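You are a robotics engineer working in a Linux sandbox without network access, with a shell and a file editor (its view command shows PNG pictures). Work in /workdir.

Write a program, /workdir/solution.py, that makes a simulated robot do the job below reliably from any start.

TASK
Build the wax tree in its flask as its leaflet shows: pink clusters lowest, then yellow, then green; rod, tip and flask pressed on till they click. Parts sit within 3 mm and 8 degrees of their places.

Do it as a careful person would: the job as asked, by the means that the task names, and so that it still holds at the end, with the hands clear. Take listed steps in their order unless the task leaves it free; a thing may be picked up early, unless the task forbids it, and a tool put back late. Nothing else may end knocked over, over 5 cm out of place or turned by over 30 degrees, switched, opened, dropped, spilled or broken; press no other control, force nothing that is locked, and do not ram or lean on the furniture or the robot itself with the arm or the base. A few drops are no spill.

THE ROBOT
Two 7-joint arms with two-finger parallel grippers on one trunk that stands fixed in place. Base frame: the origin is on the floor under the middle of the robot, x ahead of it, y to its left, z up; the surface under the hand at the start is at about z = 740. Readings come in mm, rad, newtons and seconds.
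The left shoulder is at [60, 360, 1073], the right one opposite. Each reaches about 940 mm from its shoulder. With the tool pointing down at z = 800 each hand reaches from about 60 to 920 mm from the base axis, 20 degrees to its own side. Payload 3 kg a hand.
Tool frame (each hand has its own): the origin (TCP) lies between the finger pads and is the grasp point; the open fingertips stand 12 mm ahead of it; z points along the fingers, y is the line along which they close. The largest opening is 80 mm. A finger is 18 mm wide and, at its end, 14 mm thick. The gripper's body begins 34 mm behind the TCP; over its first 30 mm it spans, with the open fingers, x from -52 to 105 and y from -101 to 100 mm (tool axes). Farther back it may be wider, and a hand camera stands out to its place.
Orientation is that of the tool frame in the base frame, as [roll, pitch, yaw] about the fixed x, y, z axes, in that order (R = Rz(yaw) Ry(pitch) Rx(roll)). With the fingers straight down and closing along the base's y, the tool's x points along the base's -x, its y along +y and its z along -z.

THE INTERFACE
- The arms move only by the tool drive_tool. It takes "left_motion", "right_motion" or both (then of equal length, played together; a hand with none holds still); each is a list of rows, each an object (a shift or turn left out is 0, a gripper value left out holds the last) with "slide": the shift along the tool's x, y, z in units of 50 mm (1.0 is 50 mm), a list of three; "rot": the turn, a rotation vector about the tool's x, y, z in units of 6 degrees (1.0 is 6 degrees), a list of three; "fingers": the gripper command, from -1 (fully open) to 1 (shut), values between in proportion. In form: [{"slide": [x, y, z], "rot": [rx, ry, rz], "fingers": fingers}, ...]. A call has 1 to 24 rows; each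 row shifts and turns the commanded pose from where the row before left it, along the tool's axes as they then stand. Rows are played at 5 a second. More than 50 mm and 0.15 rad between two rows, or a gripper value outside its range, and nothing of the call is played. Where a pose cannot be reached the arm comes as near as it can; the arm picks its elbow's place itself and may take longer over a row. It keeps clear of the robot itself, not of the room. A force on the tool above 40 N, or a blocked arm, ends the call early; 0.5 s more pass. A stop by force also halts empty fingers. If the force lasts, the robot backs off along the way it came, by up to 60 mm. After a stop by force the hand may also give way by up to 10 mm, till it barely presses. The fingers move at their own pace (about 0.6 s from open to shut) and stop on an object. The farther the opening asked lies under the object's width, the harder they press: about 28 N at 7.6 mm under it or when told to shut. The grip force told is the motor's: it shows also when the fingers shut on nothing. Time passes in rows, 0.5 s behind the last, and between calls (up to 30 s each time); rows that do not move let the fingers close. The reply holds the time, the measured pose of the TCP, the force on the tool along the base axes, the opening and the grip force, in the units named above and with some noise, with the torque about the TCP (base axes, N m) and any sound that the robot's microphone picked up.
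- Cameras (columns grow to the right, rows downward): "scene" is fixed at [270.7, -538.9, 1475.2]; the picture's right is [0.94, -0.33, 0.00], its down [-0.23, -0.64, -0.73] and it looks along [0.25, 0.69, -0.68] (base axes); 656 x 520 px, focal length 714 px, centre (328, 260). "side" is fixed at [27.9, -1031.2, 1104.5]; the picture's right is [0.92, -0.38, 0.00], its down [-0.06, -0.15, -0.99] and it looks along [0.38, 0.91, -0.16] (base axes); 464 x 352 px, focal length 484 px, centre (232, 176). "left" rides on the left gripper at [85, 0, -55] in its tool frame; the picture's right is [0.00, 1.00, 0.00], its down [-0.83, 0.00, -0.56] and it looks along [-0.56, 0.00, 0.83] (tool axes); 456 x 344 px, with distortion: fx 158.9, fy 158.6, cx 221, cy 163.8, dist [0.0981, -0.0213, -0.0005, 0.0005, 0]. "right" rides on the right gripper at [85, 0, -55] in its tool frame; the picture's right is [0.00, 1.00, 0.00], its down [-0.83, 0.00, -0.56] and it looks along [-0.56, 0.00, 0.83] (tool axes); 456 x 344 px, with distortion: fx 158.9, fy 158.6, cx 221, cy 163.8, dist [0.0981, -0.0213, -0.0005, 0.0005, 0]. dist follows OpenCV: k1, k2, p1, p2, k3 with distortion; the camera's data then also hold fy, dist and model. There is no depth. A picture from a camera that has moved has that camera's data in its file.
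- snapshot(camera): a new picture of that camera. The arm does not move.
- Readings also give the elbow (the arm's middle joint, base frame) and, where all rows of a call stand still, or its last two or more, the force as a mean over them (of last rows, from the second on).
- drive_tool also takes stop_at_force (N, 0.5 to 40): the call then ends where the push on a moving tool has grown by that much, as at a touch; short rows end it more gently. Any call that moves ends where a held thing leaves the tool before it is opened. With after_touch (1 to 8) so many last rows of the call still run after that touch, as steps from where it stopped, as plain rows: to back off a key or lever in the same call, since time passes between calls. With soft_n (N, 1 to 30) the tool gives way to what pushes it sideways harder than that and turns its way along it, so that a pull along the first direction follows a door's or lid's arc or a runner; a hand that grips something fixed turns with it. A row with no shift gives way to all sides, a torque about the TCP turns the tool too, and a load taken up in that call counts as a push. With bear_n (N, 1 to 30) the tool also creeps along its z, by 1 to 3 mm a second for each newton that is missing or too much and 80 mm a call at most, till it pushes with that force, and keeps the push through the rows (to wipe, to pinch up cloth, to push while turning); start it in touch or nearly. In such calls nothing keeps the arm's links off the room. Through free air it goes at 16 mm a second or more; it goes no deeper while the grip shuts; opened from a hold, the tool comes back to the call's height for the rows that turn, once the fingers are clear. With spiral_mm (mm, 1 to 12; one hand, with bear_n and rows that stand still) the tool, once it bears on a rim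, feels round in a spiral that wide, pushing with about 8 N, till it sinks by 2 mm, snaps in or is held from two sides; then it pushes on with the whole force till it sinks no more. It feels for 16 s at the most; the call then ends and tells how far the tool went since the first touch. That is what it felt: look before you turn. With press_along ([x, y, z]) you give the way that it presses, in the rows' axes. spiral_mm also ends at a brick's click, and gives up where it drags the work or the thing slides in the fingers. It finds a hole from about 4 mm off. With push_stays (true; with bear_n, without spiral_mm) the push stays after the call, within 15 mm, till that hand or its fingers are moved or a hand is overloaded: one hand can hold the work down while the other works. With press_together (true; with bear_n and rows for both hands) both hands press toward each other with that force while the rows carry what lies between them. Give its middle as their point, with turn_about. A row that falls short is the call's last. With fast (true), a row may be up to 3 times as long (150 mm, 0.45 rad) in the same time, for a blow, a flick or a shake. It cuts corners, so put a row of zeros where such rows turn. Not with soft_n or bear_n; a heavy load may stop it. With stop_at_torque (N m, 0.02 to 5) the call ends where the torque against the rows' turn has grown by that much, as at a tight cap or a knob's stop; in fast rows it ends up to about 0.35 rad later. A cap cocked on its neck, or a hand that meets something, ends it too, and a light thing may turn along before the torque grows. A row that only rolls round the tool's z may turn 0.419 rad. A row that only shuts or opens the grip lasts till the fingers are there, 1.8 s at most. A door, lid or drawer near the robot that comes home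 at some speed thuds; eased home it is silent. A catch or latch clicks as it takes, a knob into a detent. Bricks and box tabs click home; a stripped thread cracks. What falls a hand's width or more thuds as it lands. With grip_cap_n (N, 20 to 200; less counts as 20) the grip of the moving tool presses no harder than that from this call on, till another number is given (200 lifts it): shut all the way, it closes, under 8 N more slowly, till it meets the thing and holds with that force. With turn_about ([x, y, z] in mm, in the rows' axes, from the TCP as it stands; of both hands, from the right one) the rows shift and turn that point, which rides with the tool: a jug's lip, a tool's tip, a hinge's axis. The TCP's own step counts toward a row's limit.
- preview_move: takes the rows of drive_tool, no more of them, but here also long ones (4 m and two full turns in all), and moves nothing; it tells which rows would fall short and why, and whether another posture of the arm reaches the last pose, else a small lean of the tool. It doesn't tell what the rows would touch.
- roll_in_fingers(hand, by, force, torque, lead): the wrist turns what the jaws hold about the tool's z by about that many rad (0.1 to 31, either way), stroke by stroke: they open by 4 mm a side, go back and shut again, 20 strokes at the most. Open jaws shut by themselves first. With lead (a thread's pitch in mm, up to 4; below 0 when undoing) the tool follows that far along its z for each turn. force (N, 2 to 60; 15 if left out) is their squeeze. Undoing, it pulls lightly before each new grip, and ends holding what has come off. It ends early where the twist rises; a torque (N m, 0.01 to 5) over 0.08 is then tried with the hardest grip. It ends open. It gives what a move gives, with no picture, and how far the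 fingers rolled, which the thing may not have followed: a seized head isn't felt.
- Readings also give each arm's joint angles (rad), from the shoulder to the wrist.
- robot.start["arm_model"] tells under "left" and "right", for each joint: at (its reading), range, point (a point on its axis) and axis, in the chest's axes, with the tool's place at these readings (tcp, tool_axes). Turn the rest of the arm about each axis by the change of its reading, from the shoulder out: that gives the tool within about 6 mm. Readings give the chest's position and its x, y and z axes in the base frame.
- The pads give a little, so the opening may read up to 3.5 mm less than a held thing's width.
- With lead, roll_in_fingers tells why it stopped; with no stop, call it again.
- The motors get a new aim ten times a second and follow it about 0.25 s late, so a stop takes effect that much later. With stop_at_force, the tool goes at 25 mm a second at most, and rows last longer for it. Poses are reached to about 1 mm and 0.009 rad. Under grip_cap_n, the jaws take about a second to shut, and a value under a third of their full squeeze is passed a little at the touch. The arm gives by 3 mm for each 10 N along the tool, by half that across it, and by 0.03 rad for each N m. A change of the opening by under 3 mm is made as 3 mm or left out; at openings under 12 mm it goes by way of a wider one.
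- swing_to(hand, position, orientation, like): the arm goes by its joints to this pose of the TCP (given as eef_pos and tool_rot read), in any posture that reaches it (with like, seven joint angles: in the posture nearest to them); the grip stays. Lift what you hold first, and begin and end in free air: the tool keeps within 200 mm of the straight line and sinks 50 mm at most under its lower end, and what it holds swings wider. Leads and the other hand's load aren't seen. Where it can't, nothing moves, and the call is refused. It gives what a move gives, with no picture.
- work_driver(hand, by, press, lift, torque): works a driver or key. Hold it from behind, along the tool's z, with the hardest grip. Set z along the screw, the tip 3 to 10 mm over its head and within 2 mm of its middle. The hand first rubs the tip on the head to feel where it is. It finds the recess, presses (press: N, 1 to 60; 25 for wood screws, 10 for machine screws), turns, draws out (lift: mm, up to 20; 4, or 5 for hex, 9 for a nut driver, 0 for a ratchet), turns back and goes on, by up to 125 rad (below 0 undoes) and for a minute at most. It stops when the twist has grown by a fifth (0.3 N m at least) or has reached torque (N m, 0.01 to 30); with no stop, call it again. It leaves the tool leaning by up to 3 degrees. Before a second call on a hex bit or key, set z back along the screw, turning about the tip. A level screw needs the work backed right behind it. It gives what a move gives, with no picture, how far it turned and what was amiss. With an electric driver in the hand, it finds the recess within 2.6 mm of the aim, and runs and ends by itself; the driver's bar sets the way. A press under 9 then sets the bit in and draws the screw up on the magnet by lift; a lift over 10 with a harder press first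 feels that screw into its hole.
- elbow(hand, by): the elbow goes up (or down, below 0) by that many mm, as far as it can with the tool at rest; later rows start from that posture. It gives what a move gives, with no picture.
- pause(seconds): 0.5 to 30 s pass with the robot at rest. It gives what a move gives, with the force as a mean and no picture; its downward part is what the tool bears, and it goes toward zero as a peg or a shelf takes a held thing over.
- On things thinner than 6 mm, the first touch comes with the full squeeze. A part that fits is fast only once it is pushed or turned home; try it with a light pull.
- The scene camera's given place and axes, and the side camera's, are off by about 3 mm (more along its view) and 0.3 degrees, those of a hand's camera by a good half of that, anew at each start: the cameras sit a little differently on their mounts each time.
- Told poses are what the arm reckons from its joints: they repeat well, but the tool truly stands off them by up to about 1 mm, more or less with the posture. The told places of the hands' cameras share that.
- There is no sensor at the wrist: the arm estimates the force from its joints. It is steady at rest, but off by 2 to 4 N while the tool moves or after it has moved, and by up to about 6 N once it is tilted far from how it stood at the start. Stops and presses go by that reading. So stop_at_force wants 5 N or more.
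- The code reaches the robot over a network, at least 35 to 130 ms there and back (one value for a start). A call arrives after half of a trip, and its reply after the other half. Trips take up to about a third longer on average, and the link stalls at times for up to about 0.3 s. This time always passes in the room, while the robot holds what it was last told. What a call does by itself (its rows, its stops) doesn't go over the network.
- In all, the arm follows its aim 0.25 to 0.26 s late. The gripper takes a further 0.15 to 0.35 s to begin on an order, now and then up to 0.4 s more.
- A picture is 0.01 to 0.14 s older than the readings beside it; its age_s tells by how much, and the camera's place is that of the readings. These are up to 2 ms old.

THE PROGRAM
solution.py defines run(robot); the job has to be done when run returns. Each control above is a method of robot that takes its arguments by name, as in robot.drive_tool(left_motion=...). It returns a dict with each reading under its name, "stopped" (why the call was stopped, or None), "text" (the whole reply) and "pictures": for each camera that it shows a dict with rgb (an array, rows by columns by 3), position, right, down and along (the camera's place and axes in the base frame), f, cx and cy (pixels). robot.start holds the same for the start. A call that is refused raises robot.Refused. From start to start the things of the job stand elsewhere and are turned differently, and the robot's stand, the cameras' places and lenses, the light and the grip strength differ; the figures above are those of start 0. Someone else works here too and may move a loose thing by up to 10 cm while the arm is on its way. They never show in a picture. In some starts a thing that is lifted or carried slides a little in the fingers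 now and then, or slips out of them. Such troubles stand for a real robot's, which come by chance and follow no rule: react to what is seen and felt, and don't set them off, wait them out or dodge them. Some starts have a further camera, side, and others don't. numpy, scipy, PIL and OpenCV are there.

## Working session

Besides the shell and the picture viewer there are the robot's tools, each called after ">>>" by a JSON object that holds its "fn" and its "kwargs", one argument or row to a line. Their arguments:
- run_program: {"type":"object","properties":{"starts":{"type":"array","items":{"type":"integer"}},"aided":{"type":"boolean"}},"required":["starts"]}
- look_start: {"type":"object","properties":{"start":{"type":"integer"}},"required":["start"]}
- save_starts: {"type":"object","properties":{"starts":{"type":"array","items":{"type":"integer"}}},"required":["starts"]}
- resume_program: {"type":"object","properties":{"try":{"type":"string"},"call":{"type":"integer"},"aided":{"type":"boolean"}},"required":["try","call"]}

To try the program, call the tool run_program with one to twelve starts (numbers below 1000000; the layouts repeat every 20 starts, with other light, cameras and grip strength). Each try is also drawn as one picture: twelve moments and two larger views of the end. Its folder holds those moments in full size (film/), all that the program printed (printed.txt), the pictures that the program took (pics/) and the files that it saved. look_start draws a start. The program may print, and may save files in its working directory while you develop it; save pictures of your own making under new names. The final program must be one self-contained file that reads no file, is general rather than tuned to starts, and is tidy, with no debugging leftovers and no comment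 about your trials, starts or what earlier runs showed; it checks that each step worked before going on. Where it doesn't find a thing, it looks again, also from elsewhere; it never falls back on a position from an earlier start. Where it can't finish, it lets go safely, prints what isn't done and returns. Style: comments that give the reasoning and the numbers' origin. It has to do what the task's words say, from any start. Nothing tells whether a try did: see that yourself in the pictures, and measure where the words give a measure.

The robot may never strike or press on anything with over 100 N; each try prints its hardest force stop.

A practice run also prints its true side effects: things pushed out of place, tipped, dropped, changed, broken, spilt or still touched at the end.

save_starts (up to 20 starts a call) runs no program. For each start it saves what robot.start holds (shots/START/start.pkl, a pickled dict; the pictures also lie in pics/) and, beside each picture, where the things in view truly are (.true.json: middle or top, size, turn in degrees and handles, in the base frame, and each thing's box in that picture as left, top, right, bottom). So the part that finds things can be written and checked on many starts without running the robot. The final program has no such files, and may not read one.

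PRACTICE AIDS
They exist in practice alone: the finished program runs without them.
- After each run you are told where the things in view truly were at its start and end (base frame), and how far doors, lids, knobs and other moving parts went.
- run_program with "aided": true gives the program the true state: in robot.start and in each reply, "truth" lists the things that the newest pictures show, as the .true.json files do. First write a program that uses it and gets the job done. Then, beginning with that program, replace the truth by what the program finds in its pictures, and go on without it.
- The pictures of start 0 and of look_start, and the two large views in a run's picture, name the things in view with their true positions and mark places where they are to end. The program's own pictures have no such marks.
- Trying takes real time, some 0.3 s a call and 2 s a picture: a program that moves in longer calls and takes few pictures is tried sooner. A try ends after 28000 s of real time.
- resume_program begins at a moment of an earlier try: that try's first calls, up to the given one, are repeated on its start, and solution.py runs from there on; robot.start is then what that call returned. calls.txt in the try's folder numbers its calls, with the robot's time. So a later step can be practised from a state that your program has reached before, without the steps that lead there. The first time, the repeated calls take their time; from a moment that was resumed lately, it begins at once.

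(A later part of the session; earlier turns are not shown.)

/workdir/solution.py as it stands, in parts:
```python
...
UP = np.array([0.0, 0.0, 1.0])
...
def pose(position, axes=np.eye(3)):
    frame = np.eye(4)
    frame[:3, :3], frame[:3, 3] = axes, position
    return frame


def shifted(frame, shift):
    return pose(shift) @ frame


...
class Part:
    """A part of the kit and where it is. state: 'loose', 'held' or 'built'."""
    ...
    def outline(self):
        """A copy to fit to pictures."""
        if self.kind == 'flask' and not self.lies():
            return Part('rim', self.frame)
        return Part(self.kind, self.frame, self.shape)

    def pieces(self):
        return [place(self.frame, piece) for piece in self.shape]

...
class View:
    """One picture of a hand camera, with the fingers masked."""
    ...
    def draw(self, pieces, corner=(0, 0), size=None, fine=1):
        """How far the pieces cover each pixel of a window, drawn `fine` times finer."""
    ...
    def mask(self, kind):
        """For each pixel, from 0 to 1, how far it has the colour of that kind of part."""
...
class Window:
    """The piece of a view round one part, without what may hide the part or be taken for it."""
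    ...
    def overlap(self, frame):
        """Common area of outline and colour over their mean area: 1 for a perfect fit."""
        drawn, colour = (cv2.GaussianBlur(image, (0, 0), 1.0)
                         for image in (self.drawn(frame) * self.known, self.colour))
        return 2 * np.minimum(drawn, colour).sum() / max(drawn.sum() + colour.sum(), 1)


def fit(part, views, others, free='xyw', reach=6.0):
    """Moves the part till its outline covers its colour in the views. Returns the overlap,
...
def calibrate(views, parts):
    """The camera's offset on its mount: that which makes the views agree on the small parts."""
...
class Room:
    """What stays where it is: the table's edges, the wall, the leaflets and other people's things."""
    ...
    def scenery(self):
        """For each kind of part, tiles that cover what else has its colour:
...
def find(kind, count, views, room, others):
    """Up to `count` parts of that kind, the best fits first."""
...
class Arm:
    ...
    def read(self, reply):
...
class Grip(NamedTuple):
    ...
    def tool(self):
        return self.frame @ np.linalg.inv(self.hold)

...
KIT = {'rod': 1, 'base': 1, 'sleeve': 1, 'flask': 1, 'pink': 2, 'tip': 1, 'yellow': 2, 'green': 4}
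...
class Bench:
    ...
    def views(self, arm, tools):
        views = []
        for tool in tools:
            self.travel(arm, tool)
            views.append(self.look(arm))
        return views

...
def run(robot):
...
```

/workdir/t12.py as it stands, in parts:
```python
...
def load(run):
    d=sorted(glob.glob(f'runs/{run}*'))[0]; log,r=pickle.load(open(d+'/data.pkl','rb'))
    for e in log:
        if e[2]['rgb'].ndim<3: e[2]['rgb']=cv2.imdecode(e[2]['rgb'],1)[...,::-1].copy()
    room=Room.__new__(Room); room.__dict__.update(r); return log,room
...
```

>>> {"fn": "run_program", "kwargs": {
  "starts": [1010,1011,1012,1013,1014,1015,1016,1017,1018,1019],
  "aided": false
}}

```text
start 1010: the program ran to its end; ended at 1351 s after 882 calls; force stops 0; side effects: none; picture: runs/066_start1010/film.png
truly, at the start (base frame, mm): sprue base middle [605.0, 138.0, 748.0], turned 5.0 degrees; bead cluster middle [549.0, 221.0, 746.0], turned 110.0 degrees; bead cluster middle [451.0, 113.0, 746.0], turned -63.0 degrees; disc cluster middle [462.0, 356.0, 746.0], turned 165.0 degrees; disc cluster middle [540.0, -81.0, 746.0], turned -78.0 degrees; earring cluster middle [541.0, 44.0, 746.0], turned -155.0 degrees; earring cluster middle [338.0, 338.0, 746.0], turned 139.0 degrees; earring cluster middle [419.0, -3.0, 746.0], turned 16.0 degrees; earring cluster middle [422.0, 196.0, 746.0], turned 95.0 degrees; flask sleeve middle [514.0, -165.0, 757.0], turned 177.0 degrees; sprue rod middle [605.0, 20.0, 805.0], turned -90.0 degrees; wax tip middle [369.0, 237.0, 747.0], turned -1.0 degrees; casting flask middle [687.0, -104.0, 770.0], turned 171.0 degrees; hatch panel middle [590.0, -263.0, 786.0], turned 180.0 degrees; end plate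 middle [458.0, -280.0, 753.0], turned -90.0 degrees; barrel panel middle [590.0, -305.0, 786.0], turned 0.0 degrees
truly, at the end (base frame, mm): sprue base middle [592.0, 331.0, 748.0], turned 5.0 degrees; bead cluster middle [592.0, 331.0, 766.0], turned -180.0 degrees; bead cluster middle [591.0, 331.0, 776.0], turned 90.0 degrees; disc cluster middle [592.0, 331.0, 787.0], turned 0.0 degrees; disc cluster middle [592.0, 331.0, 798.0], turned 90.0 degrees; earring cluster middle [591.0, 331.0, 832.0], turned 0.0 degrees; earring cluster middle [592.0, 331.0, 843.0], turned -90.0 degrees; earring cluster middle [592.0, 331.0, 821.0], turned 90.0 degrees; earring cluster middle [592.0, 330.0, 810.0], turned -180.0 degrees; flask sleeve middle [592.0, 331.0, 877.0], turned -125.0 degrees; sprue rod middle [592.0, 331.0, 802.0], turned -90.0 degrees; wax tip middle [592.0, 331.0, 857.0], turned -1.0 degrees; casting flask middle [592.0, 331.0, 809.0], turned 75.0 degrees; wax tree leaflet middle [855.0, 215.0, 873.0], turned -93.0 degrees; bearing bush middle [358.0, -425.0, 748.0], turned -90.0 degrees; contact ring middle [415.0, -454.0, 746.0], turned -90.0 degrees
Step 6 (yellow): the yellow is not where it should be.
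Step 13 (sleeve): stopped in row 4 (left hand): the held thing left the tool; the commanded pose is now the measured one.
The tree stands in its flask.

start 1011: the program ran to its end; ended at 1202 s after 753 calls; force stops 0; side effects: none; picture: runs/066_start1011/film.png
truly, at the start (base frame, mm): sprue base middle [531.0, 119.0, 748.0], turned -96.0 degrees; bead cluster middle [384.0, 354.0, 746.0], turned 180.0 degrees; bead cluster middle [329.0, 227.0, 746.0], turned -106.0 degrees; disc cluster middle [448.0, 121.0, 746.0], turned 143.0 degrees; disc cluster middle [653.0, 9.0, 746.0], turned -169.0 degrees; earring cluster middle [480.0, -1.0, 746.0], turned 68.0 degrees; earring cluster middle [342.0, 149.0, 746.0], turned -75.0 degrees; earring cluster middle [306.0, 317.0, 746.0], turned 144.0 degrees; earring cluster middle [418.0, 247.0, 746.0], turned 52.0 degrees; flask sleeve middle [636.0, -136.0, 757.0], turned -105.0 degrees; sprue rod middle [555.0, 20.0, 805.0], turned -90.0 degrees; wax tip middle [554.0, 205.0, 747.0], turned -162.0 degrees; casting flask middle [638.0, 179.0, 770.0], turned 65.0 degrees; hatch panel middle [540.0, -263.0, 786.0], turned 180.0 degrees; barrel panel middle [540.0, -305.0, 786.0], turned 0.0 degrees; barrel panel middle [540.0, -343.0, 786.0], turned 0.0 degrees
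truly, at the end (base frame, mm): sprue base middle [330.0, -91.0, 748.0], turned -111.0 degrees; bead cluster middle [330.0, -91.0, 776.0], turned 44.0 degrees; bead cluster middle [330.0, -91.0, 766.0], turned 134.0 degrees; disc cluster middle [330.0, -91.0, 787.0], turned -46.0 degrees; disc cluster middle [330.0, -90.0, 798.0], turned 43.0 degrees; earring cluster middle [330.0, -90.0, 810.0], turned -47.0 degrees; earring cluster middle [330.0, -90.0, 832.0], turned 134.0 degrees; earring cluster middle [330.0, -91.0, 843.0], turned -137.0 degrees; earring cluster middle [330.0, -90.0, 821.0], turned -137.0 degrees; flask sleeve middle [330.0, -91.0, 877.0], turned -107.0 degrees; sprue rod middle [330.0, -91.0, 802.0], turned -90.0 degrees; wax tip middle [330.0, -91.0, 857.0], turned -162.0 degrees; casting flask middle [330.0, -91.0, 809.0], turned -163.0 degrees; end plate middle [408.0, -280.0, 753.0], turned -90.0 degrees; hatch panel middle [540.0, -263.0, 786.0], turned 180.0 degrees; barrel panel middle [540.0, -305.0, 786.0], turned 0.0 degrees
The tree stands in its flask.

start 1012: the program ran to its end; ended at 1120 s after 759 calls; force stops 0; side effects: none; picture: runs/066_start1012/film.png
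truly, at the start (base frame, mm): sprue base middle [624.0, 96.0, 748.0], turned -173.0 degrees; bead cluster middle [472.0, 226.0, 746.0], turned 40.0 degrees; bead cluster middle [511.0, 121.0, 746.0], turned 0.0 degrees; disc cluster middle [533.0, 24.0, 746.0], turned 90.0 degrees; disc cluster middle [507.0, 304.0, 746.0], turned -93.0 degrees; earring cluster middle [558.0, 250.0, 746.0], turned -106.0 degrees; earring cluster middle [623.0, 260.0, 746.0], turned -60.0 degrees; earring cluster middle [423.0, 309.0, 746.0], turned -91.0 degrees; earring cluster middle [427.0, 113.0, 746.0], turned -32.0 degrees; flask sleeve middle [441.0, -78.0, 757.0], turned -95.0 degrees; sprue rod middle [655.0, 20.0, 805.0], turned -90.0 degrees; wax tip middle [552.0, -72.0, 747.0], turned 170.0 degrees; casting flask middle [722.0, -69.0, 770.0], turned -126.0 degrees; hatch panel middle [640.0, -263.0, 786.0], turned 180.0 degrees; barrel panel middle [640.0, -305.0, 786.0], turned 0.0 degrees; barrel panel middle [640.0, -343.0, 786.0], turned 0.0 degrees
truly, at the end (base frame, mm): sprue base middle [569.0, 169.0, 748.0], turned -173.0 degrees; bead cluster middle [569.0, 169.0, 766.0], turned 45.0 degrees; bead cluster middle [569.0, 169.0, 776.0], turned -45.0 degrees; disc cluster middle [570.0, 169.0, 798.0], turned 135.0 degrees; disc cluster middle [570.0, 169.0, 787.0], turned 46.0 degrees; earring cluster middle [570.0, 169.0, 821.0], turned 135.0 degrees; earring cluster middle [569.0, 169.0, 832.0], turned 46.0 degrees; flask sleeve middle [570.0, 169.0, 877.0], turned -95.0 degrees; sprue rod middle [569.0, 169.0, 802.0], turned -90.0 degrees; wax tip middle [569.0, 169.0, 857.0], turned 170.0 degrees; casting flask middle [569.0, 169.0, 809.0], turned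 -126.0 degrees; wax tree leaflet middle [834.0, 231.0, 873.0], turned -92.0 degrees; bearing bush middle [408.0, -425.0, 748.0], turned -90.0 degrees; contact ring middle [465.0, -454.0, 746.0], turned -90.0 degrees; shaft spacer middle [475.0, -398.0, 751.0], turned -90.0 degrees
Step 12 (flask): the flask is not where it should be.
The tree stands in its flask.

start 1013: the program ran to its end; ended at 1120 s after 745 calls; force stops 0; side effects: none; picture: runs/066_start1013/film.png
truly, at the start (base frame, mm): sprue base middle [742.0, 116.0, 748.0], turned 166.0 degrees; bead cluster middle [859.0, 30.0, 746.0], turned 4.0 degrees; bead cluster middle [645.0, 445.0, 746.0], turned -44.0 degrees; disc cluster middle [611.0, 179.0, 746.0], turned 131.0 degrees; disc cluster middle [836.0, 108.0, 746.0], turned -65.0 degrees; earring cluster middle [762.0, 296.0, 746.0], turned -159.0 degrees; earring cluster middle [586.0, 325.0, 746.0], turned 63.0 degrees; earring cluster middle [680.0, 288.0, 746.0], turned 5.0 degrees; earring cluster middle [850.0, 177.0, 746.0], turned -52.0 degrees; flask sleeve middle [637.0, 44.0, 757.0], turned 88.0 degrees; sprue rod middle [755.0, 20.0, 805.0], turned -90.0 degrees; wax tip middle [617.0, 119.0, 747.0], turned -172.0 degrees; casting flask middle [591.0, -81.0, 770.0], turned -51.0 degrees; hatch panel middle [740.0, -263.0, 786.0], turned 180.0 degrees; end plate middle [608.0, -280.0, 753.0], turned -90.0 degrees; barrel panel middle [740.0, -305.0, 786.0], turned 0.0 degrees
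truly, at the end (base frame, mm): sprue base middle [532.0, 130.0, 748.0], turned 166.0 degrees; bead cluster middle [532.0, 130.0, 776.0], turned -135.0 degrees; bead cluster middle [531.0, 130.0, 766.0], turned -45.0 degrees; disc cluster middle [532.0, 130.0, 787.0], turned -46.0 degrees; disc cluster middle [532.0, 130.0, 798.0], turned 44.0 degrees; earring cluster middle [532.0, 130.0, 810.0], turned -45.0 degrees; earring cluster middle [531.0, 130.0, 832.0], turned 135.0 degrees; earring cluster middle [531.0, 130.0, 821.0], turned -137.0 degrees; earring cluster middle [532.0, 130.0, 843.0], turned 45.0 degrees; flask sleeve middle [531.0, 130.0, 877.0], turned 86.0 degrees; sprue rod middle [532.0, 130.0, 802.0], turned -90.0 degrees; wax tip middle [532.0, 130.0, 858.0], turned 128.0 degrees; casting flask middle [532.0, 130.0, 809.0], turned 165.0 degrees; bearing bush middle [508.0, -425.0, 748.0], turned -90.0 degrees
The tree stands in its flask.

start 1014: the program ran to its end; ended at 963 s after 663 calls; force stops 0; side effects: none; picture: runs/066_start1014/film.png
truly, at the start (base frame, mm): sprue base middle [538.0, 123.0, 748.0], turned -154.0 degrees; bead cluster middle [605.0, -144.0, 746.0], turned 19.0 degrees; bead cluster middle [650.0, 357.0, 746.0], turned 83.0 degrees; disc cluster middle [486.0, 285.0, 746.0], turned 177.0 degrees; disc cluster middle [562.0, 326.0, 746.0], turned 109.0 degrees; earring cluster middle [436.0, 173.0, 746.0], turned 12.0 degrees; earring cluster middle [710.0, 260.0, 746.0], turned 63.0 degrees; earring cluster middle [641.0, 239.0, 746.0], turned -7.0 degrees; earring cluster middle [432.0, -32.0, 746.0], turned 78.0 degrees; flask sleeve middle [427.0, 54.0, 757.0], turned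 33.0 degrees; sprue rod middle [655.0, 20.0, 805.0], turned -90.0 degrees; wax tip middle [536.0, 255.0, 747.0], turned 150.0 degrees; casting flask middle [739.0, 110.0, 770.0], turned -99.0 degrees; hatch panel middle [640.0, -263.0, 786.0], turned 180.0 degrees; barrel panel middle [640.0, -305.0, 786.0], turned 0.0 degrees; end plate middle [508.0, -280.0, 753.0], turned -90.0 degrees
truly, at the end (base frame, mm): sprue base middle [539.0, 122.0, 748.0], turned -153.0 degrees; bead cluster middle [539.0, 122.0, 776.0], turned 91.0 degrees; bead cluster middle [539.0, 122.0, 766.0], turned -179.0 degrees; disc cluster middle [539.0, 122.0, 798.0], turned 90.0 degrees; disc cluster middle [539.0, 122.0, 787.0], turned -180.0 degrees; earring cluster middle [539.0, 122.0, 832.0], turned -1.0 degrees; earring cluster middle [539.0, 123.0, 810.0], turned 0.0 degrees; earring cluster middle [539.0, 123.0, 821.0], turned -90.0 degrees; earring cluster middle [539.0, 122.0, 843.0], turned -91.0 degrees; flask sleeve middle [540.0, 122.0, 877.0], turned 32.0 degrees; sprue rod middle [539.0, 122.0, 802.0], turned -90.0 degrees; wax tip middle [539.0, 122.0, 857.0], turned 151.0 degrees; casting flask middle [539.0, 122.0, 809.0], turned -168.0 degrees; wax tree leaflet middle [898.0, 174.0, 873.0], turned -91.0 degrees; bearing bush middle [408.0, -425.0, 748.0], turned -90.0 degrees; contact ring middle [465.0, -454.0, 746.0], turned -90.0 degrees
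The tree stands in its flask.

start 1015: the program ran to its end; ended at 1315 s after 913 calls; force stops 0; side effects: none; picture: runs/066_start1015/film.png
truly, at the start (base frame, mm): sprue base middle [403.0, 74.0, 748.0], turned -92.0 degrees; bead cluster middle [542.0, 193.0, 746.0], turned -41.0 degrees; bead cluster middle [522.0, 299.0, 746.0], turned 118.0 degrees; disc cluster middle [380.0, 217.0, 746.0], turned 177.0 degrees; disc cluster middle [543.0, -85.0, 746.0], turned 21.0 degrees; earring cluster middle [605.0, 313.0, 746.0], turned 47.0 degrees; earring cluster middle [559.0, 45.0, 746.0], turned -133.0 degrees; earring cluster middle [590.0, 406.0, 746.0], turned 21.0 degrees; earring cluster middle [727.0, 43.0, 746.0], turned -19.0 degrees; flask sleeve middle [621.0, -110.0, 757.0], turned 90.0 degrees; sprue rod middle [655.0, 20.0, 805.0], turned -90.0 degrees; wax tip middle [473.0, 390.0, 747.0], turned 179.0 degrees; casting flask middle [719.0, 250.0, 770.0], turned 143.0 degrees; hatch panel middle [640.0, -263.0, 786.0], turned 180.0 degrees; barrel panel middle [640.0, -305.0, 786.0], turned 0.0 degrees; barrel panel middle [640.0, -343.0, 786.0], turned 0.0 degrees
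truly, at the end (base frame, mm): sprue base middle [403.0, 74.0, 748.0], turned -92.0 degrees; bead cluster middle [404.0, 74.0, 776.0], turned 91.0 degrees; bead cluster middle [403.0, 74.0, 766.0], turned -180.0 degrees; disc cluster middle [403.0, 74.0, 787.0], turned 0.0 degrees; disc cluster middle [403.0, 74.0, 798.0], turned -89.0 degrees; earring cluster middle [403.0, 74.0, 832.0], turned 1.0 degrees; earring cluster middle [403.0, 74.0, 821.0], turned 91.0 degrees; earring cluster middle [404.0, 74.0, 843.0], turned -91.0 degrees; flask sleeve middle [403.0, 74.0, 877.0], turned -18.0 degrees; sprue rod middle [403.0, 74.0, 802.0], turned -90.0 degrees; wax tip middle [403.0, 74.0, 857.0], turned 179.0 degrees; casting flask middle [403.0, 74.0, 809.0], turned -150.0 degrees; bearing bush middle [408.0, -425.0, 748.0], turned -90.0 degrees; contact ring middle [465.0, -454.0, 746.0], turned -90.0 degrees; end plate middle [508.0, -280.0, 753.0], turned -90.0 degrees; shaft spacer middle [475.0, -398.0, 751.0], turned -90.0 degrees
Step 8 (green): the sleeve is not where it should be.
Step 12 (flask): stopped in row 6 (left hand): the held thing left the tool; the commanded pose is now the measured one.
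Step 13 (sleeve): stopped in row 5 (left hand): the held thing left the tool; the commanded pose is now the measured one.
The tree stands in its flask.

start 1016: the program ran to its end; ended at 1109 s after 766 calls; force stops 0; side effects: none; picture: runs/066_start1016/film.png
truly, at the start (base frame, mm): sprue base middle [390.0, 143.0, 748.0], turned -13.0 degrees; bead cluster middle [754.0, 185.0, 746.0], turned 39.0 degrees; bead cluster middle [693.0, 352.0, 746.0], turned -30.0 degrees; disc cluster middle [525.0, 318.0, 746.0], turned 42.0 degrees; disc cluster middle [577.0, 111.0, 746.0], turned 162.0 degrees; earring cluster middle [490.0, 164.0, 746.0], turned -90.0 degrees; earring cluster middle [581.0, 222.0, 746.0], turned -73.0 degrees; earring cluster middle [500.0, 15.0, 746.0], turned -160.0 degrees; earring cluster middle [591.0, 39.0, 746.0], turned -9.0 degrees; flask sleeve middle [590.0, -47.0, 757.0], turned 167.0 degrees; sprue rod middle [655.0, 20.0, 805.0], turned -90.0 degrees; wax tip middle [655.0, -68.0, 747.0], turned 95.0 degrees; casting flask middle [740.0, -134.0, 770.0], turned 65.0 degrees; end plate middle [508.0, -280.0, 753.0], turned -90.0 degrees; hatch panel middle [640.0, -263.0, 786.0], turned 180.0 degrees
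truly, at the end (base frame, mm): sprue base middle [390.0, 144.0, 748.0], turned -13.0 degrees; bead cluster middle [391.0, 144.0, 776.0], turned 80.0 degrees; bead cluster middle [390.0, 144.0, 766.0], turned -10.0 degrees; disc cluster middle [391.0, 144.0, 787.0], turned -10.0 degrees; disc cluster middle [391.0, 144.0, 798.0], turned -100.0 degrees; earring cluster middle [391.0, 144.0, 821.0], turned 80.0 degrees; earring cluster middle [391.0, 144.0, 810.0], turned -12.0 degrees; earring cluster middle [391.0, 144.0, 832.0], turned 170.0 degrees; earring cluster middle [391.0, 144.0, 843.0], turned 79.0 degrees; flask sleeve middle [391.0, 144.0, 877.0], turned 167.0 degrees; sprue rod middle [390.0, 144.0, 802.0], turned -90.0 degrees; wax tip middle [390.0, 144.0, 857.0], turned 91.0 degrees; casting flask middle [390.0, 144.0, 809.0], turned -132.0 degrees; bearing bush middle [408.0, -425.0, 748.0], turned -90.0 degrees; contact ring middle [465.0, -454.0, 746.0], turned -90.0 degrees; shaft spacer middle [475.0, -398.0, 751.0], turned -90.0 degrees
Step 12 (flask): stopped in row 4 (left hand): the held thing left the tool; the commanded pose is now the measured one.
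The tree stands in its flask.

start 1017: the program ran to its end; ended at 1074 s after 722 calls; force stops 0; side effects: none; picture: runs/066_start1017/film.png
truly, at the start (base frame, mm): sprue base middle [347.0, 125.0, 748.0], turned 34.0 degrees; bead cluster middle [452.0, 26.0, 746.0], turned -53.0 degrees; bead cluster middle [372.0, 336.0, 746.0], turned 47.0 degrees; disc cluster middle [435.0, 162.0, 746.0], turned 70.0 degrees; disc cluster middle [638.0, 329.0, 746.0], turned -124.0 degrees; earring cluster middle [368.0, -69.0, 746.0], turned -114.0 degrees; earring cluster middle [549.0, 113.0, 746.0], turned 108.0 degrees; earring cluster middle [627.0, 81.0, 746.0], turned -15.0 degrees; earring cluster middle [527.0, 295.0, 746.0], turned 170.0 degrees; flask sleeve middle [454.0, -142.0, 757.0], turned 9.0 degrees; sprue rod middle [555.0, 20.0, 805.0], turned -90.0 degrees; wax tip middle [308.0, 241.0, 747.0], turned 17.0 degrees; casting flask middle [601.0, -122.0, 770.0], turned 168.0 degrees; hatch panel middle [540.0, -263.0, 786.0], turned 180.0 degrees; barrel panel middle [540.0, -305.0, 786.0], turned 0.0 degrees; barrel panel middle [540.0, -343.0, 786.0], turned 0.0 degrees
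truly, at the end (base frame, mm): sprue base middle [348.0, 125.0, 748.0], turned 34.0 degrees; bead cluster middle [349.0, 125.0, 766.0], turned 0.0 degrees; bead cluster middle [348.0, 125.0, 776.0], turned -89.0 degrees; disc cluster middle [348.0, 125.0, 787.0], turned 180.0 degrees; disc cluster middle [348.0, 125.0, 798.0], turned -90.0 degrees; earring cluster middle [348.0, 125.0, 821.0], turned 91.0 degrees; earring cluster middle [348.0, 125.0, 832.0], turned -178.0 degrees; earring cluster middle [348.0, 125.0, 843.0], turned -91.0 degrees; earring cluster middle [348.0, 125.0, 810.0], turned 1.0 degrees; flask sleeve middle [348.0, 125.0, 877.0], turned 70.0 degrees; sprue rod middle [348.0, 125.0, 802.0], turned -90.0 degrees; wax tip middle [348.0, 125.0, 857.0], turned 21.0 degrees; casting flask middle [348.0, 125.0, 809.0], turned 176.0 degrees; bearing bush middle [308.0, -425.0, 748.0], turned -90.0 degrees; contact ring middle [365.0, -454.0, 746.0], turned -90.0 degrees; shaft spacer middle [375.0, -398.0, 751.0], turned -90.0 degrees
Step 12 (flask): stopped in row 4 (left hand): the held thing left the tool; the commanded pose is now the measured one.
The tree stands in its flask.

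start 1018: the program ran to its end; ended at 2131 s after 1343 calls; force stops 0; side effects: none; picture: runs/066_start1018/film.png
truly, at the start (base frame, mm): sprue base middle [312.0, -61.0, 748.0], turned -13.0 degrees; bead cluster middle [287.0, 261.0, 746.0], turned -61.0 degrees; bead cluster middle [352.0, 397.0, 746.0], turned 36.0 degrees; disc cluster middle [530.0, 509.0, 746.0], turned 41.0 degrees; disc cluster middle [422.0, 229.0, 746.0], turned 92.0 degrees; earring cluster middle [547.0, 394.0, 746.0], turned -22.0 degrees; earring cluster middle [360.0, 285.0, 746.0], turned 140.0 degrees; earring cluster middle [503.0, 147.0, 746.0], turned -61.0 degrees; earring cluster middle [554.0, 293.0, 746.0], turned -135.0 degrees; flask sleeve middle [432.0, -13.0, 757.0], turned 136.0 degrees; sprue rod middle [555.0, 70.0, 805.0], turned -90.0 degrees; wax tip middle [344.0, 118.0, 747.0], turned 105.0 degrees; casting flask middle [640.0, 18.0, 770.0], turned -54.0 degrees; hatch panel middle [540.0, -213.0, 786.0], turned 180.0 degrees; barrel panel middle [540.0, -255.0, 786.0], turned 0.0 degrees; barrel panel middle [540.0, -293.0, 786.0], turned 0.0 degrees
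truly, at the end (base frame, mm): sprue base middle [450.0, 350.0, 748.0], turned -13.0 degrees; bead cluster middle [450.0, 350.0, 776.0], turned 108.0 degrees; bead cluster middle [450.0, 350.0, 766.0], turned 17.0 degrees; disc cluster middle [450.0, 350.0, 787.0], turned 17.0 degrees; disc cluster middle [450.0, 350.0, 798.0], turned -73.0 degrees; earring cluster middle [450.0, 350.0, 810.0], turned 21.0 degrees; earring cluster middle [450.0, 350.0, 843.0], turned -72.0 degrees; earring cluster middle [450.0, 350.0, 832.0], turned -163.0 degrees; earring cluster middle [450.0, 350.0, 821.0], turned 107.0 degrees; flask sleeve middle [432.0, -13.0, 757.0], turned 136.0 degrees; sprue rod middle [450.0, 350.0, 802.0], turned -90.0 degrees; wax tip middle [450.0, 350.0, 857.0], turned 105.0 degrees; casting flask middle [410.0, 170.0, 803.0], turned 43.0 degrees; contact ring middle [365.0, -404.0, 746.0], turned -90.0 degrees; bearing bush middle [308.0, -375.0, 748.0], turned -90.0 degrees; shaft spacer middle [375.0, -348.0, 751.0], turned -90.0 degrees
Step 12 (flask): the flask is not where it should be.
Step 12 (flask): the flask has shifted in the fingers.
Step 12 (flask): the flask has shifted in the fingers.
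Step 12 (flask): the flask has shifted in the fingers.
Step 12 (flask): the flask has shifted in the fingers.
Step 12 (flask): the flask is not where it should be.
Step 12 (flask): the flask has shifted in the fingers.
Step 12 (flask): the flask has shifted in the fingers.
Not done: flask, sleeve; the flask could not be put in its place.

start 1019: the program ran to its end; ended at 1287 s after 836 calls; force stops 0; side effects: none; picture: runs/066_start1019/film.png
truly, at the start (base frame, mm): sprue base middle [643.0, 397.0, 748.0], turned 40.0 degrees; bead cluster middle [655.0, -15.0, 746.0], turned -7.0 degrees; bead cluster middle [764.0, 363.0, 746.0], turned 84.0 degrees; disc cluster middle [529.0, 375.0, 746.0], turned 83.0 degrees; disc cluster middle [774.0, 120.0, 746.0], turned -144.0 degrees; earring cluster middle [572.0, 197.0, 746.0], turned 36.0 degrees; earring cluster middle [552.0, 106.0, 746.0], turned -119.0 degrees; earring cluster middle [497.0, 208.0, 746.0], turned -173.0 degrees; earring cluster middle [651.0, 206.0, 746.0], turned -160.0 degrees; flask sleeve middle [616.0, -112.0, 757.0], turned 78.0 degrees; sprue rod middle [755.0, 20.0, 805.0], turned -90.0 degrees; wax tip middle [640.0, 95.0, 747.0], turned 78.0 degrees; casting flask middle [782.0, -113.0, 770.0], turned -19.0 degrees; hatch panel middle [740.0, -263.0, 786.0], turned 180.0 degrees; end plate middle [608.0, -280.0, 753.0], turned -90.0 degrees; barrel panel middle [740.0, -305.0, 786.0], turned 0.0 degrees
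truly, at the end (base frame, mm): sprue base middle [649.0, 330.0, 748.0], turned 40.0 degrees; bead cluster middle [649.0, 330.0, 776.0], turned 89.0 degrees; bead cluster middle [649.0, 330.0, 766.0], turned -1.0 degrees; disc cluster middle [649.0, 330.0, 798.0], turned 90.0 degrees; disc cluster middle [649.0, 330.0, 787.0], turned -179.0 degrees; earring cluster middle [649.0, 329.0, 810.0], turned 0.0 degrees; earring cluster middle [649.0, 330.0, 832.0], turned 180.0 degrees; earring cluster middle [650.0, 330.0, 821.0], turned -91.0 degrees; earring cluster middle [649.0, 330.0, 843.0], turned 90.0 degrees; flask sleeve middle [649.0, 329.0, 877.0], turned 79.0 degrees; sprue rod middle [649.0, 330.0, 802.0], turned -90.0 degrees; wax tip middle [649.0, 330.0, 857.0], turned 78.0 degrees; casting flask middle [649.0, 330.0, 809.0], turned 81.0 degrees; wax tree leaflet middle [998.0, 123.0, 873.0], turned -94.0 degrees; bearing bush middle [508.0, -425.0, 748.0], turned -90.0 degrees
Step 12 (flask): stopped in row 6 (left hand): the held thing left the tool; the commanded pose is now the measured one.
The tree stands in its flask.
```

```bash
cd /workdir && cp solution.py solution_066.py && cp -r src src_066 && ls runs/066_start1018 && cat runs/066_start1018/printed.txt && ls runs/066_start1018/pics | wc -l && cat m2.py && cat lk3.py | head -50 && grep -n snapshot runs/066_start1018/calls.txt | tail -150 | awk '{printf "%s ", $0} END {print ""}' | cut -c1-3000
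```

```text
calls.txt
film
film.png
pics
printed.txt
solution.py
Step 12 (flask): the flask is not where it should be.
Step 12 (flask): the flask has shifted in the fingers.
Step 12 (flask): the flask has shifted in the fingers.
Step 12 (flask): the flask has shifted in the fingers.
Step 12 (flask): the flask has shifted in the fingers.
Step 12 (flask): the flask is not where it should be.
Step 12 (flask): the flask has shifted in the fingers.
Step 12 (flask): the flask has shifted in the fingers.
Not done: flask, sleeve; the flask could not be put in its place.
448
import cv2,sys,numpy as np
# m2.py RUNDIR cols scale n n n
d,cols,sc=sys.argv[1],int(sys.argv[2]),float(sys.argv[3]); ims=[]
import glob
for n in sys.argv[4:]:
    x=glob.glob(f'{d}/pics/{int(n):03d}_*.png')[0]
    im=cv2.resize(cv2.imread(x),(int(456*sc),int(344*sc)),interpolation=cv2.INTER_CUBIC if sc>1 else cv2.INTER_AREA); cv2.putText(im,n,(4,14),0,.45,(0,255,255),1); ims.append(im)
while len(ims)%cols: ims.append(ims[0]*0)
cv2.imwrite('v/a.png',np.vstack([np.hstack(ims[i:i+cols]) for i in range(0,len(ims),cols)]))
# lk3.py RUNDIR name first_call maxdist [half]
import pickle,cv2,numpy as np,sys
log,_=pickle.load(open(sys.argv[1]+'/data.pkl','rb'))
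exec(''.join(open('src/'+f).read() for f in ['a_head.py','b_shapes.py','c_vision.py']))
out=[]; h=int(sys.argv[5]) if len(sys.argv)>5 else 25
for e in log:
    t=[t for t in e[7] if t['name']==sys.argv[2]]
    if t and e[0]>=int(sys.argv[3]) and np.linalg.norm(np.array(t[0]['centre'])-e[2]['position'])<float(sys.argv[4]):
        pic={**e[2],'rgb':cv2.imdecode(e[2]['rgb'],1)[...,::-1]}
        v=View(pic,e[3],e[4],e[5]); p=v.project(np.array(t[0]['centre'])).astype(int)
        if h<p[0]<455-h and h<p[1]<343-h:
            im=cv2.resize(pic['rgb'][p[1]-h:p[1]+h,p[0]-h:p[0]+h,::-1],(160,160),interpolation=cv2.INTER_CUBIC); cv2.putText(im,'%d t%d'%(e[0],t[0]['tilt']),(2,12),0,.4,(0,255,255)); out.append(im)
out=out[:21]
while len(out)%7: out.append(out[0]*0)
cv2.imwrite('v/a.png',np.vstack([np.hstack(out[i:i+7]) for i in range(0,len(out),7)]))
449:449 745.3 s snapshot 454:454 757.5 s snapshot 463:463 773.7 s snapshot 469:469 781.7 s snapshot 477:477 795.9 s snapshot 483:483 806.1 s snapshot 489:489 815.2 s snapshot 509:509 845.6 s snapshot 515:515 856.0 s snapshot 521:521 865.0 s snapshot 542:542 894.5 s snapshot 548:548 904.6 s snapshot 554:554 913.7 s snapshot 558:558 918.2 s snapshot 563:563 928.3 s snapshot 573:573 941.8 s snapshot 581:581 960.0 s snapshot 586:586 971.8 s snapshot 595:595 985.5 s snapshot 598:598 990.4 s snapshot 606:606 1001.3 s snapshot 612:612 1011.4 s snapshot 618:618 1020.4 s snapshot 622:622 1025.0 s snapshot 627:627 1037.8 s snapshot 642:642 1058.9 s snapshot 654:654 1079.0 s snapshot 660:660 1088.7 s snapshot 666:666 1097.7 s snapshot 670:670 1104.9 s snapshot 675:675 1112.6 s snapshot 690:690 1141.6 s snapshot 700:700 1164.6 s snapshot 705:705 1172.3 s snapshot 724:724 1202.0 s snapshot 729:729 1209.2 s snapshot 744:744 1228.3 s snapshot 754:754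 1240.6 s snapshot 762:762 1258.1 s snapshot 765:765 1260.8 s snapshot 768:768 1265.1 s snapshot 771:771 1268.1 s snapshot 774:774 1271.0 s snapshot 777:777 1274.3 s snapshot 780:780 1280.7 s snapshot 783:783 1284.8 s snapshot 786:786 1289.0 s snapshot 791:791 1300.8 s snapshot 797:797 1310.6 s snapshot 803:803 1319.5 s snapshot 807:807 1324.9 s snapshot 812:812 1332.0 s snapshot 827:827 1352.7 s snapshot 837:837 1365.0 s snapshot 845:845 1383.4 s snapshot 848:848 1386.3 s snapshot 851:851 1390.6 s snapshot 854:854 1393.6 s snapshot 857:857 1397.2 s snapshot 860:860 1400.5 s snapshot 863:863 1405.5 s snapshot 866:866 1409.5 s snapshot 869:869 1413.7 s snapshot 874:874 1425.8 s snapshot 880:880 1435.5 s snapshot 886:886 1444.6 s snapshot 890:890 1449.9 s snapshot 895:895 1457.1 s snapshot 910:910 1477.9 s snapshot 920:920 1490.1 s snapshot 928:928 1508.4 s snapshot 931:931 1511.1 s snapshot 934:934 1513.9 s snapshot 937:937 1516.8 s snapshot 940:940 1519.7 s snapshot 943:943 1523.0 s snapshot 946:946 1529.3 s snapshot 949:949 1533.4 s snapshot 952:952 1537.5 s snapshot 957:957 1549.3 s snapshot 963:963 1559.0 s snapshot 969:969 1568.0 s snapshot 973:973 1573.4 s snapshot 978:978 1580.6 s snapshot 993:993 1601.3 s snapshot 1003:1003 1613.6 s snapshot 1011:1011 1631.8 s snapshot 1014:1014 1634.7 s snapshot 1017:1017 1637.5 s snapshot 1020:1020 1640.5 s snapshot 1023:1023 1644.9 s snapshot 1026:1026 1649.0 s snapshot 1029:1029 1654.0 s snapshot 1032:1032 1658.2 s snapshot 1035:1035 1662.2 s snapshot 1040:1040 1674.2 s snapshot 1046:1046 1684.0 s snapshot 1052:1052 1693.0 s snapshot 1056:1056 1698.3 s snapshot 1061:1061 1705.5 s snapshot 1076:1076 1726.2 s snapshot 1086:1086 1738.5 s snapshot 1094:1094 1756.5 s snapshot 1097:1097 1760.8 s snapshot 1100:1100 1765.1 s snapshot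 1103:1103 1768.0 s snapshot 1106:1106 1771.1 s snapshot 1109:1109 1775.2 s snapshot 1112:1112 1780.3 s snapshot 1115:1115 1784.4 s snapshot 1118:1118 1788.5 s snapshot 1123:1123 1800.4 s snapshot 1129:1129 1810.1 s snapshot 1135:1135 1819.2 s snapsho
```

View /workdir/runs/066_start1018/film.png

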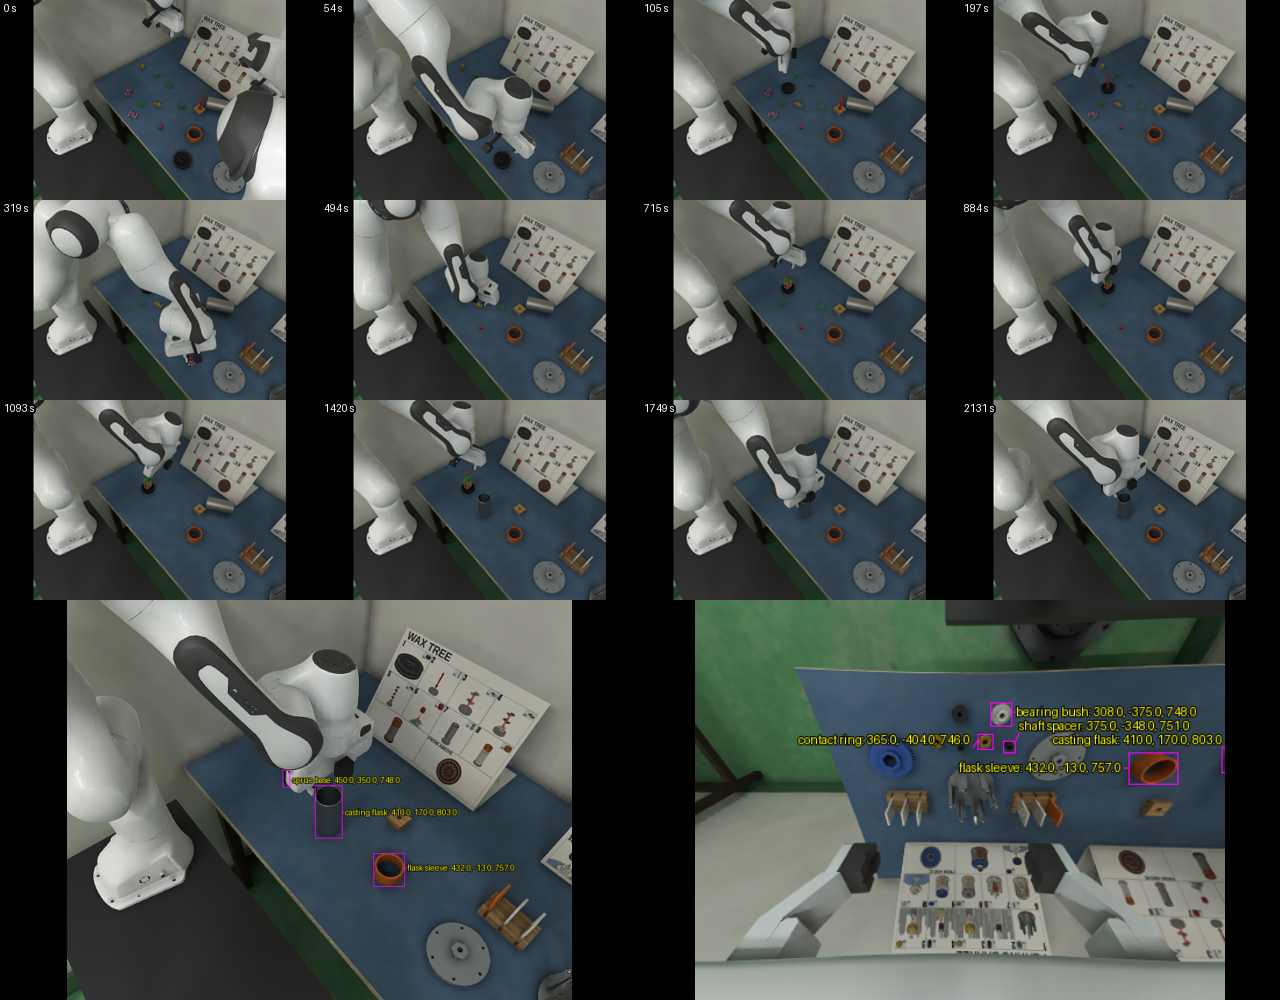

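```bash
cd /workdir && ls runs/066_start1018/pics | grep png | tail -120 | tr '\n' ' '; sed -n '700,760p' runs/066_start1018/calls.txt | cut -c1-150
```

```text
158_left.png 171_left.png 176_left.png 186_left.png 192_left.png 199_left.png 203_left.png 209_left.png 218_left.png 227_left.png 233_left.png 246_left.png 249_left.png 258_left.png 264_left.png 270_left.png 277_left.png 282_left.png 297_left.png 304_left.png 312_left.png 319_left.png 325_left.png 329_left.png 335_left.png 344_left.png 349_left.png 358_left.png 364_left.png 370_left.png 375_left.png 380_left.png 389_left.png 394_left.png 402_left.png 408_left.png 415_left.png 439_left.png 445_left.png 451_left.png 455_left.png 461_left.png 470_left.png 473_left.png 482_left.png 488_left.png 494_left.png 498_left.png 504_left.png 513_left.png 519_left.png 527_left.png 534_left.png 540_left.png 561_left.png 567_left.png 573_left.png 595_left.png 601_left.png 607_left.png 611_left.png 616_left.png 627_left.png 635_left.png 640_left.png 650_left.png 653_left.png 661_left.png 667_left.png 673_left.png 677_left.png 683_left.png 698_left.png 710_left.png 716_left.png 723_left.png 727_left.png 732_left.png 747_left.png 758_left.png 763_left.png 782_left.png 787_left.png 803_left.png 813_left.png 821_left.png 824_left.png 827_left.png 830_left.png 833_left.png 836_left.png 840_left.png 843_left.png 846_left.png 851_left.png 857_left.png 863_left.png 867_left.png 872_left.png 888_left.png 898_left.png 906_left.png 909_left.png 912_left.png 915_left.png 918_left.png 921_left.png 924_left.png 927_left.png 930_left.png 936_left.png 942_left.png 948_left.png 952_left.png 957_left.png 972_left.png 982_left.png 991_left.png 994_left.png 997_left.png 700 1164.6 s snapshot
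701 1165.5 s swing_to
702 1166.6 s drive_tool
703 1167.4 s drive_tool
704 1172.2 s drive_tool
705 1172.3 s snapshot
706 1173.5 s drive_tool
707 1174.5 s drive_tool
708 1175.5 s drive_tool
709 1176.5 s drive_tool
710 1179.3 s drive_tool
711 1181.1 s drive_tool
712 1182.5 s drive_tool
713 1183.9 s drive_tool
714 1185.4 s drive_tool
715 1186.8 s drive_tool
716 1188.2 s drive_tool
717 1189.7 s drive_tool
718 1190.8 s drive_tool
719 1192.1 s drive_tool
720 1193.5 s drive_tool
721 1194.9 s drive_tool
722 1200.9 s swing_to
723 1201.9 s drive_tool
724 1202.0 s snapshot
725 1205.0 s swing_to
726 1206.0 s drive_tool
727 1206.8 s drive_tool
728 1209.1 s drive_tool
729 1209.2 s snapshot
730 1210.3 s drive_tool
731 1212.5 s drive_tool
732 1214.4 s drive_tool
733 1216.1 s drive_tool
734 1217.9 s drive_tool
735 1219.3 s drive_tool
736 1220.2 s swing_to
737 1221.7 s drive_tool
738 1222.5 s swing_to
739 1224.0 s drive_tool
740 1224.9 s swing_to
741 1226.3 s drive_tool
742 1227.2 s swing_to
743 1228.2 s drive_tool
744 1228.3 s snapshot
745 1230.2 s drive_tool
746 1231.2 s swing_to
747 1233.0 s drive_tool
748 1233.9 s swing_to
749 1235.7 s drive_tool
750 1236.7 s swing_to
751 1238.5 s drive_tool
752 1239.4 s swing_to
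753 1240.4 s drive_tool
754 1240.6 s snapshot
755 1247.2 s drive_tool
756 1251.2 s drive_tool
757 1252.5 s drive_tool
758 1253.9 s drive_tool
759 1255.1 s drive_tool
760 1257.0 s swing_to
```

```bash
cd /workdir && python3 m2.py runs/066_start1018 3 1.0 782 787 803 813 888 972
```

```text
(no output)
```

View /workdir/v/a.png

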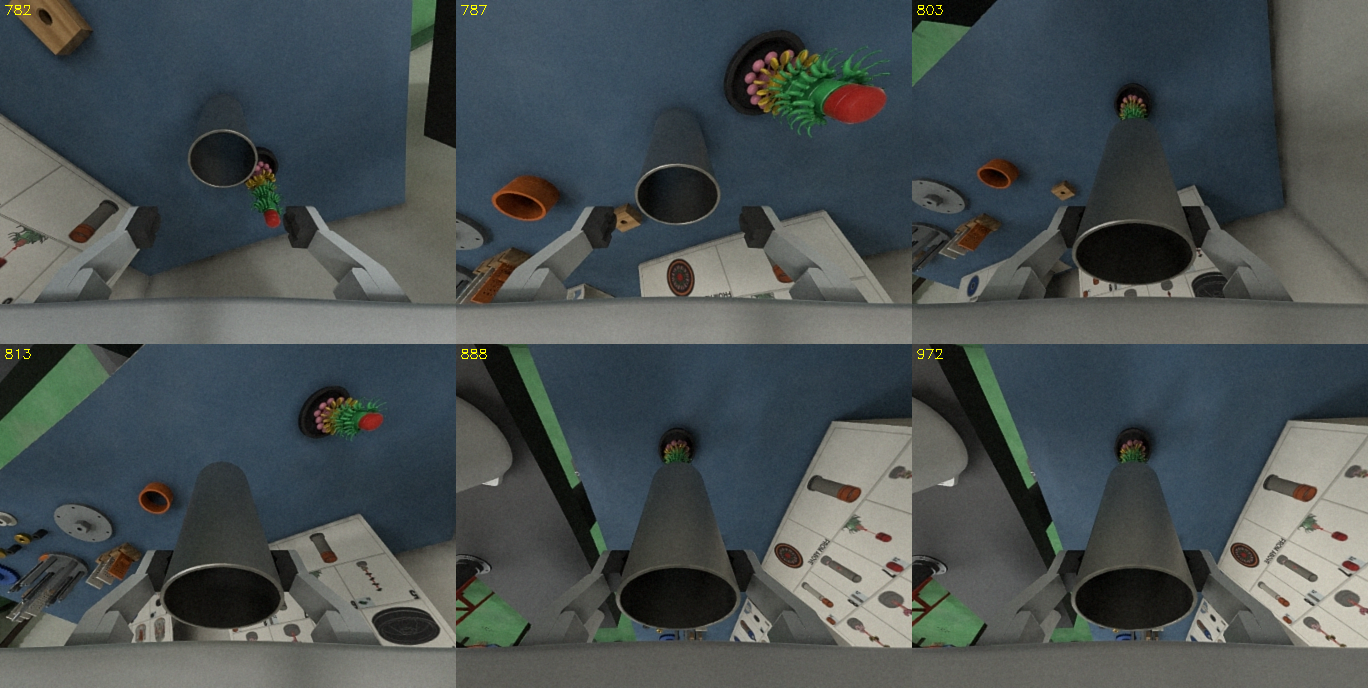

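```bash
cd /workdir && cat runs/066_start1018/pics/803_left.json; echo; ls runs/066_start1018/pics | grep png | sort -n | head -14 | tr '\n' ' '
cat > off.py <<'E'
# offline helpers: views from the pictures of an unaided run
import json,glob,cv2,numpy as np,sys,os
exec(open('/workdir/solution.py').read().split('def run(robot)')[0])
CAM=np.array([[0,1,0],[-0.829,0,-0.559],[-0.559,0,0.829]]); CAM/=np.linalg.norm(CAM,axis=1,keepdims=True)
def nums(d): return sorted(int(os.path.basename(f).split('_')[0]) for f in glob.glob(d+'/pics/*_left.png'))
def pic(d,n):
    f=f'{d}/pics/{n:03d}_left'
    p=json.load(open(f+'.json')); p['rgb']=cv2.imread(f+'.png')[...,::-1].copy()
    told=np.array([p[k] for k in ('right','down','along')]); R=Rotation.from_matrix(told.T@CAM).as_matrix()
    return p,pose(np.array(p['position'])-R@[85,0,-55],R)
def view(d,n,opening=80,mount=np.zeros(6)):
    p,t=pic(d,n); v=View(p,t,opening,mount); v.tool=t; return v
def setup(d):
    import pickle
    if os.path.exists(d+'/setup.pkl'): return pickle.load(open(d+'/setup.pkl','rb'))
    ns=[n for n in nums(d) if n>0][:9]; views=[view(d,n) for n in ns]
    room=Room(views[:6])
    for v in views: v.scenery=room.scenery()
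    parts=[]
    for k,c in KIT.items(): parts+=find(k,c,views[:6],room,parts)
    m=calibrate(views,parts); pickle.dump(m,open(d+'/setup.pkl','wb')); return m
E
cat > t34.py <<'E'
from off import *
d='runs/066_start1018'; m=setup(d); print(m)
out=[]
for n in (803,888,972):
    v=view(d,n,58,m); part=Part('flask',pose(v.tool[:3,3]-110*UP)); part.state='held'
    w=Window(v,part.outline(),[],20)
    print(n,np.round([w.overlap(shifted(part.frame,-dz*UP)) for dz in range(0,36)],2))
    for shape in (part.shape,None):
        s=Part('flask',part.frame,shape).outline(); print(s.kind,fit(s,[v],[],'xy',4),(s.frame-part.frame)[:3,3]@v.tool[:3,:3])
    im=v.picture['rgb'][...,::-1].copy(); k=np.dstack([v.mask('rim')*255]*3).astype(np.uint8); k[...,2]=np.maximum(k[...,2],v.draw(part.outline().pieces())*255)
    out.append(np.vstack([im,k]))
cv2.imwrite('v/a.png',np.hstack(out))
E
python3 t34.py
```

```text
{"position": [375.9, 393.8, 1078.1], "right": [0.4964, 0.8681, 0.0006], "down": [0.7181, -0.4111, 0.5616], "along": [0.4877, -0.2783, -0.8275], "f": 158.9, "cx": 221.0, "cy": 163.8, "fy": 158.6, "dist": [0.0981, -0.0213, -0.0005, 0.0005, 0], "model": "radial", "age_s": 0.017}
000_left.png 000_right.png 000_scene.png 000_side.png 006_left.png 009_left.png 013_left.png 016_left.png 020_left.png 024_left.png 028_left.png 032_left.png 035_left.png 040_left.png [-2.14254061e-01  3.11593820e+00  1.51366667e-01  4.19662705e-03
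 -3.15392467e-04 -1.77706474e-03]
803 [0.13 0.09 0.1  0.11 0.13 0.13 0.13 0.13 0.14 0.13 0.12 0.12 0.13 0.13
 0.13 0.13 0.13 0.13 0.12 0.12 0.12 0.13 0.13 0.13 0.13 0.13 0.13 0.12
 0.11 0.1  0.1  0.09 0.08 0.07 0.07 0.07]
rim 0.24529661238193512 [-7.45494576  0.36935228  0.02240491]
rim 0.24529661238193512 [-7.45494576  0.36935228  0.02240491]
888 [0.11 0.09 0.1  0.12 0.13 0.12 0.1  0.1  0.09 0.09 0.1  0.11 0.11 0.1
 0.1  0.11 0.1  0.1  0.1  0.1  0.11 0.11 0.12 0.12 0.12 0.11 0.11 0.11
 0.11 0.11 0.11 0.1  0.09 0.08 0.07 0.06]
rim 0.3173885941505432 [-7.12237391  4.74813822  0.01104347]
rim 0.3173885941505432 [-7.12237391  4.74813822  0.01104347]
972 [0.11 0.1  0.11 0.11 0.1  0.1  0.11 0.12 0.12 0.11 0.11 0.12 0.12 0.11
 0.1  0.1  0.1  0.11 0.12 0.12 0.11 0.1  0.1  0.1  0.1  0.1  0.09 0.09
 0.09 0.09 0.09 0.09 0.08 0.06 0.05 0.04]
rim 0.28832587599754333 [-5.65736213  4.45276531  0.0272117 ]
rim 0.28832587599754333 [-5.65736213  4.45276531  0.0272117 ]
```

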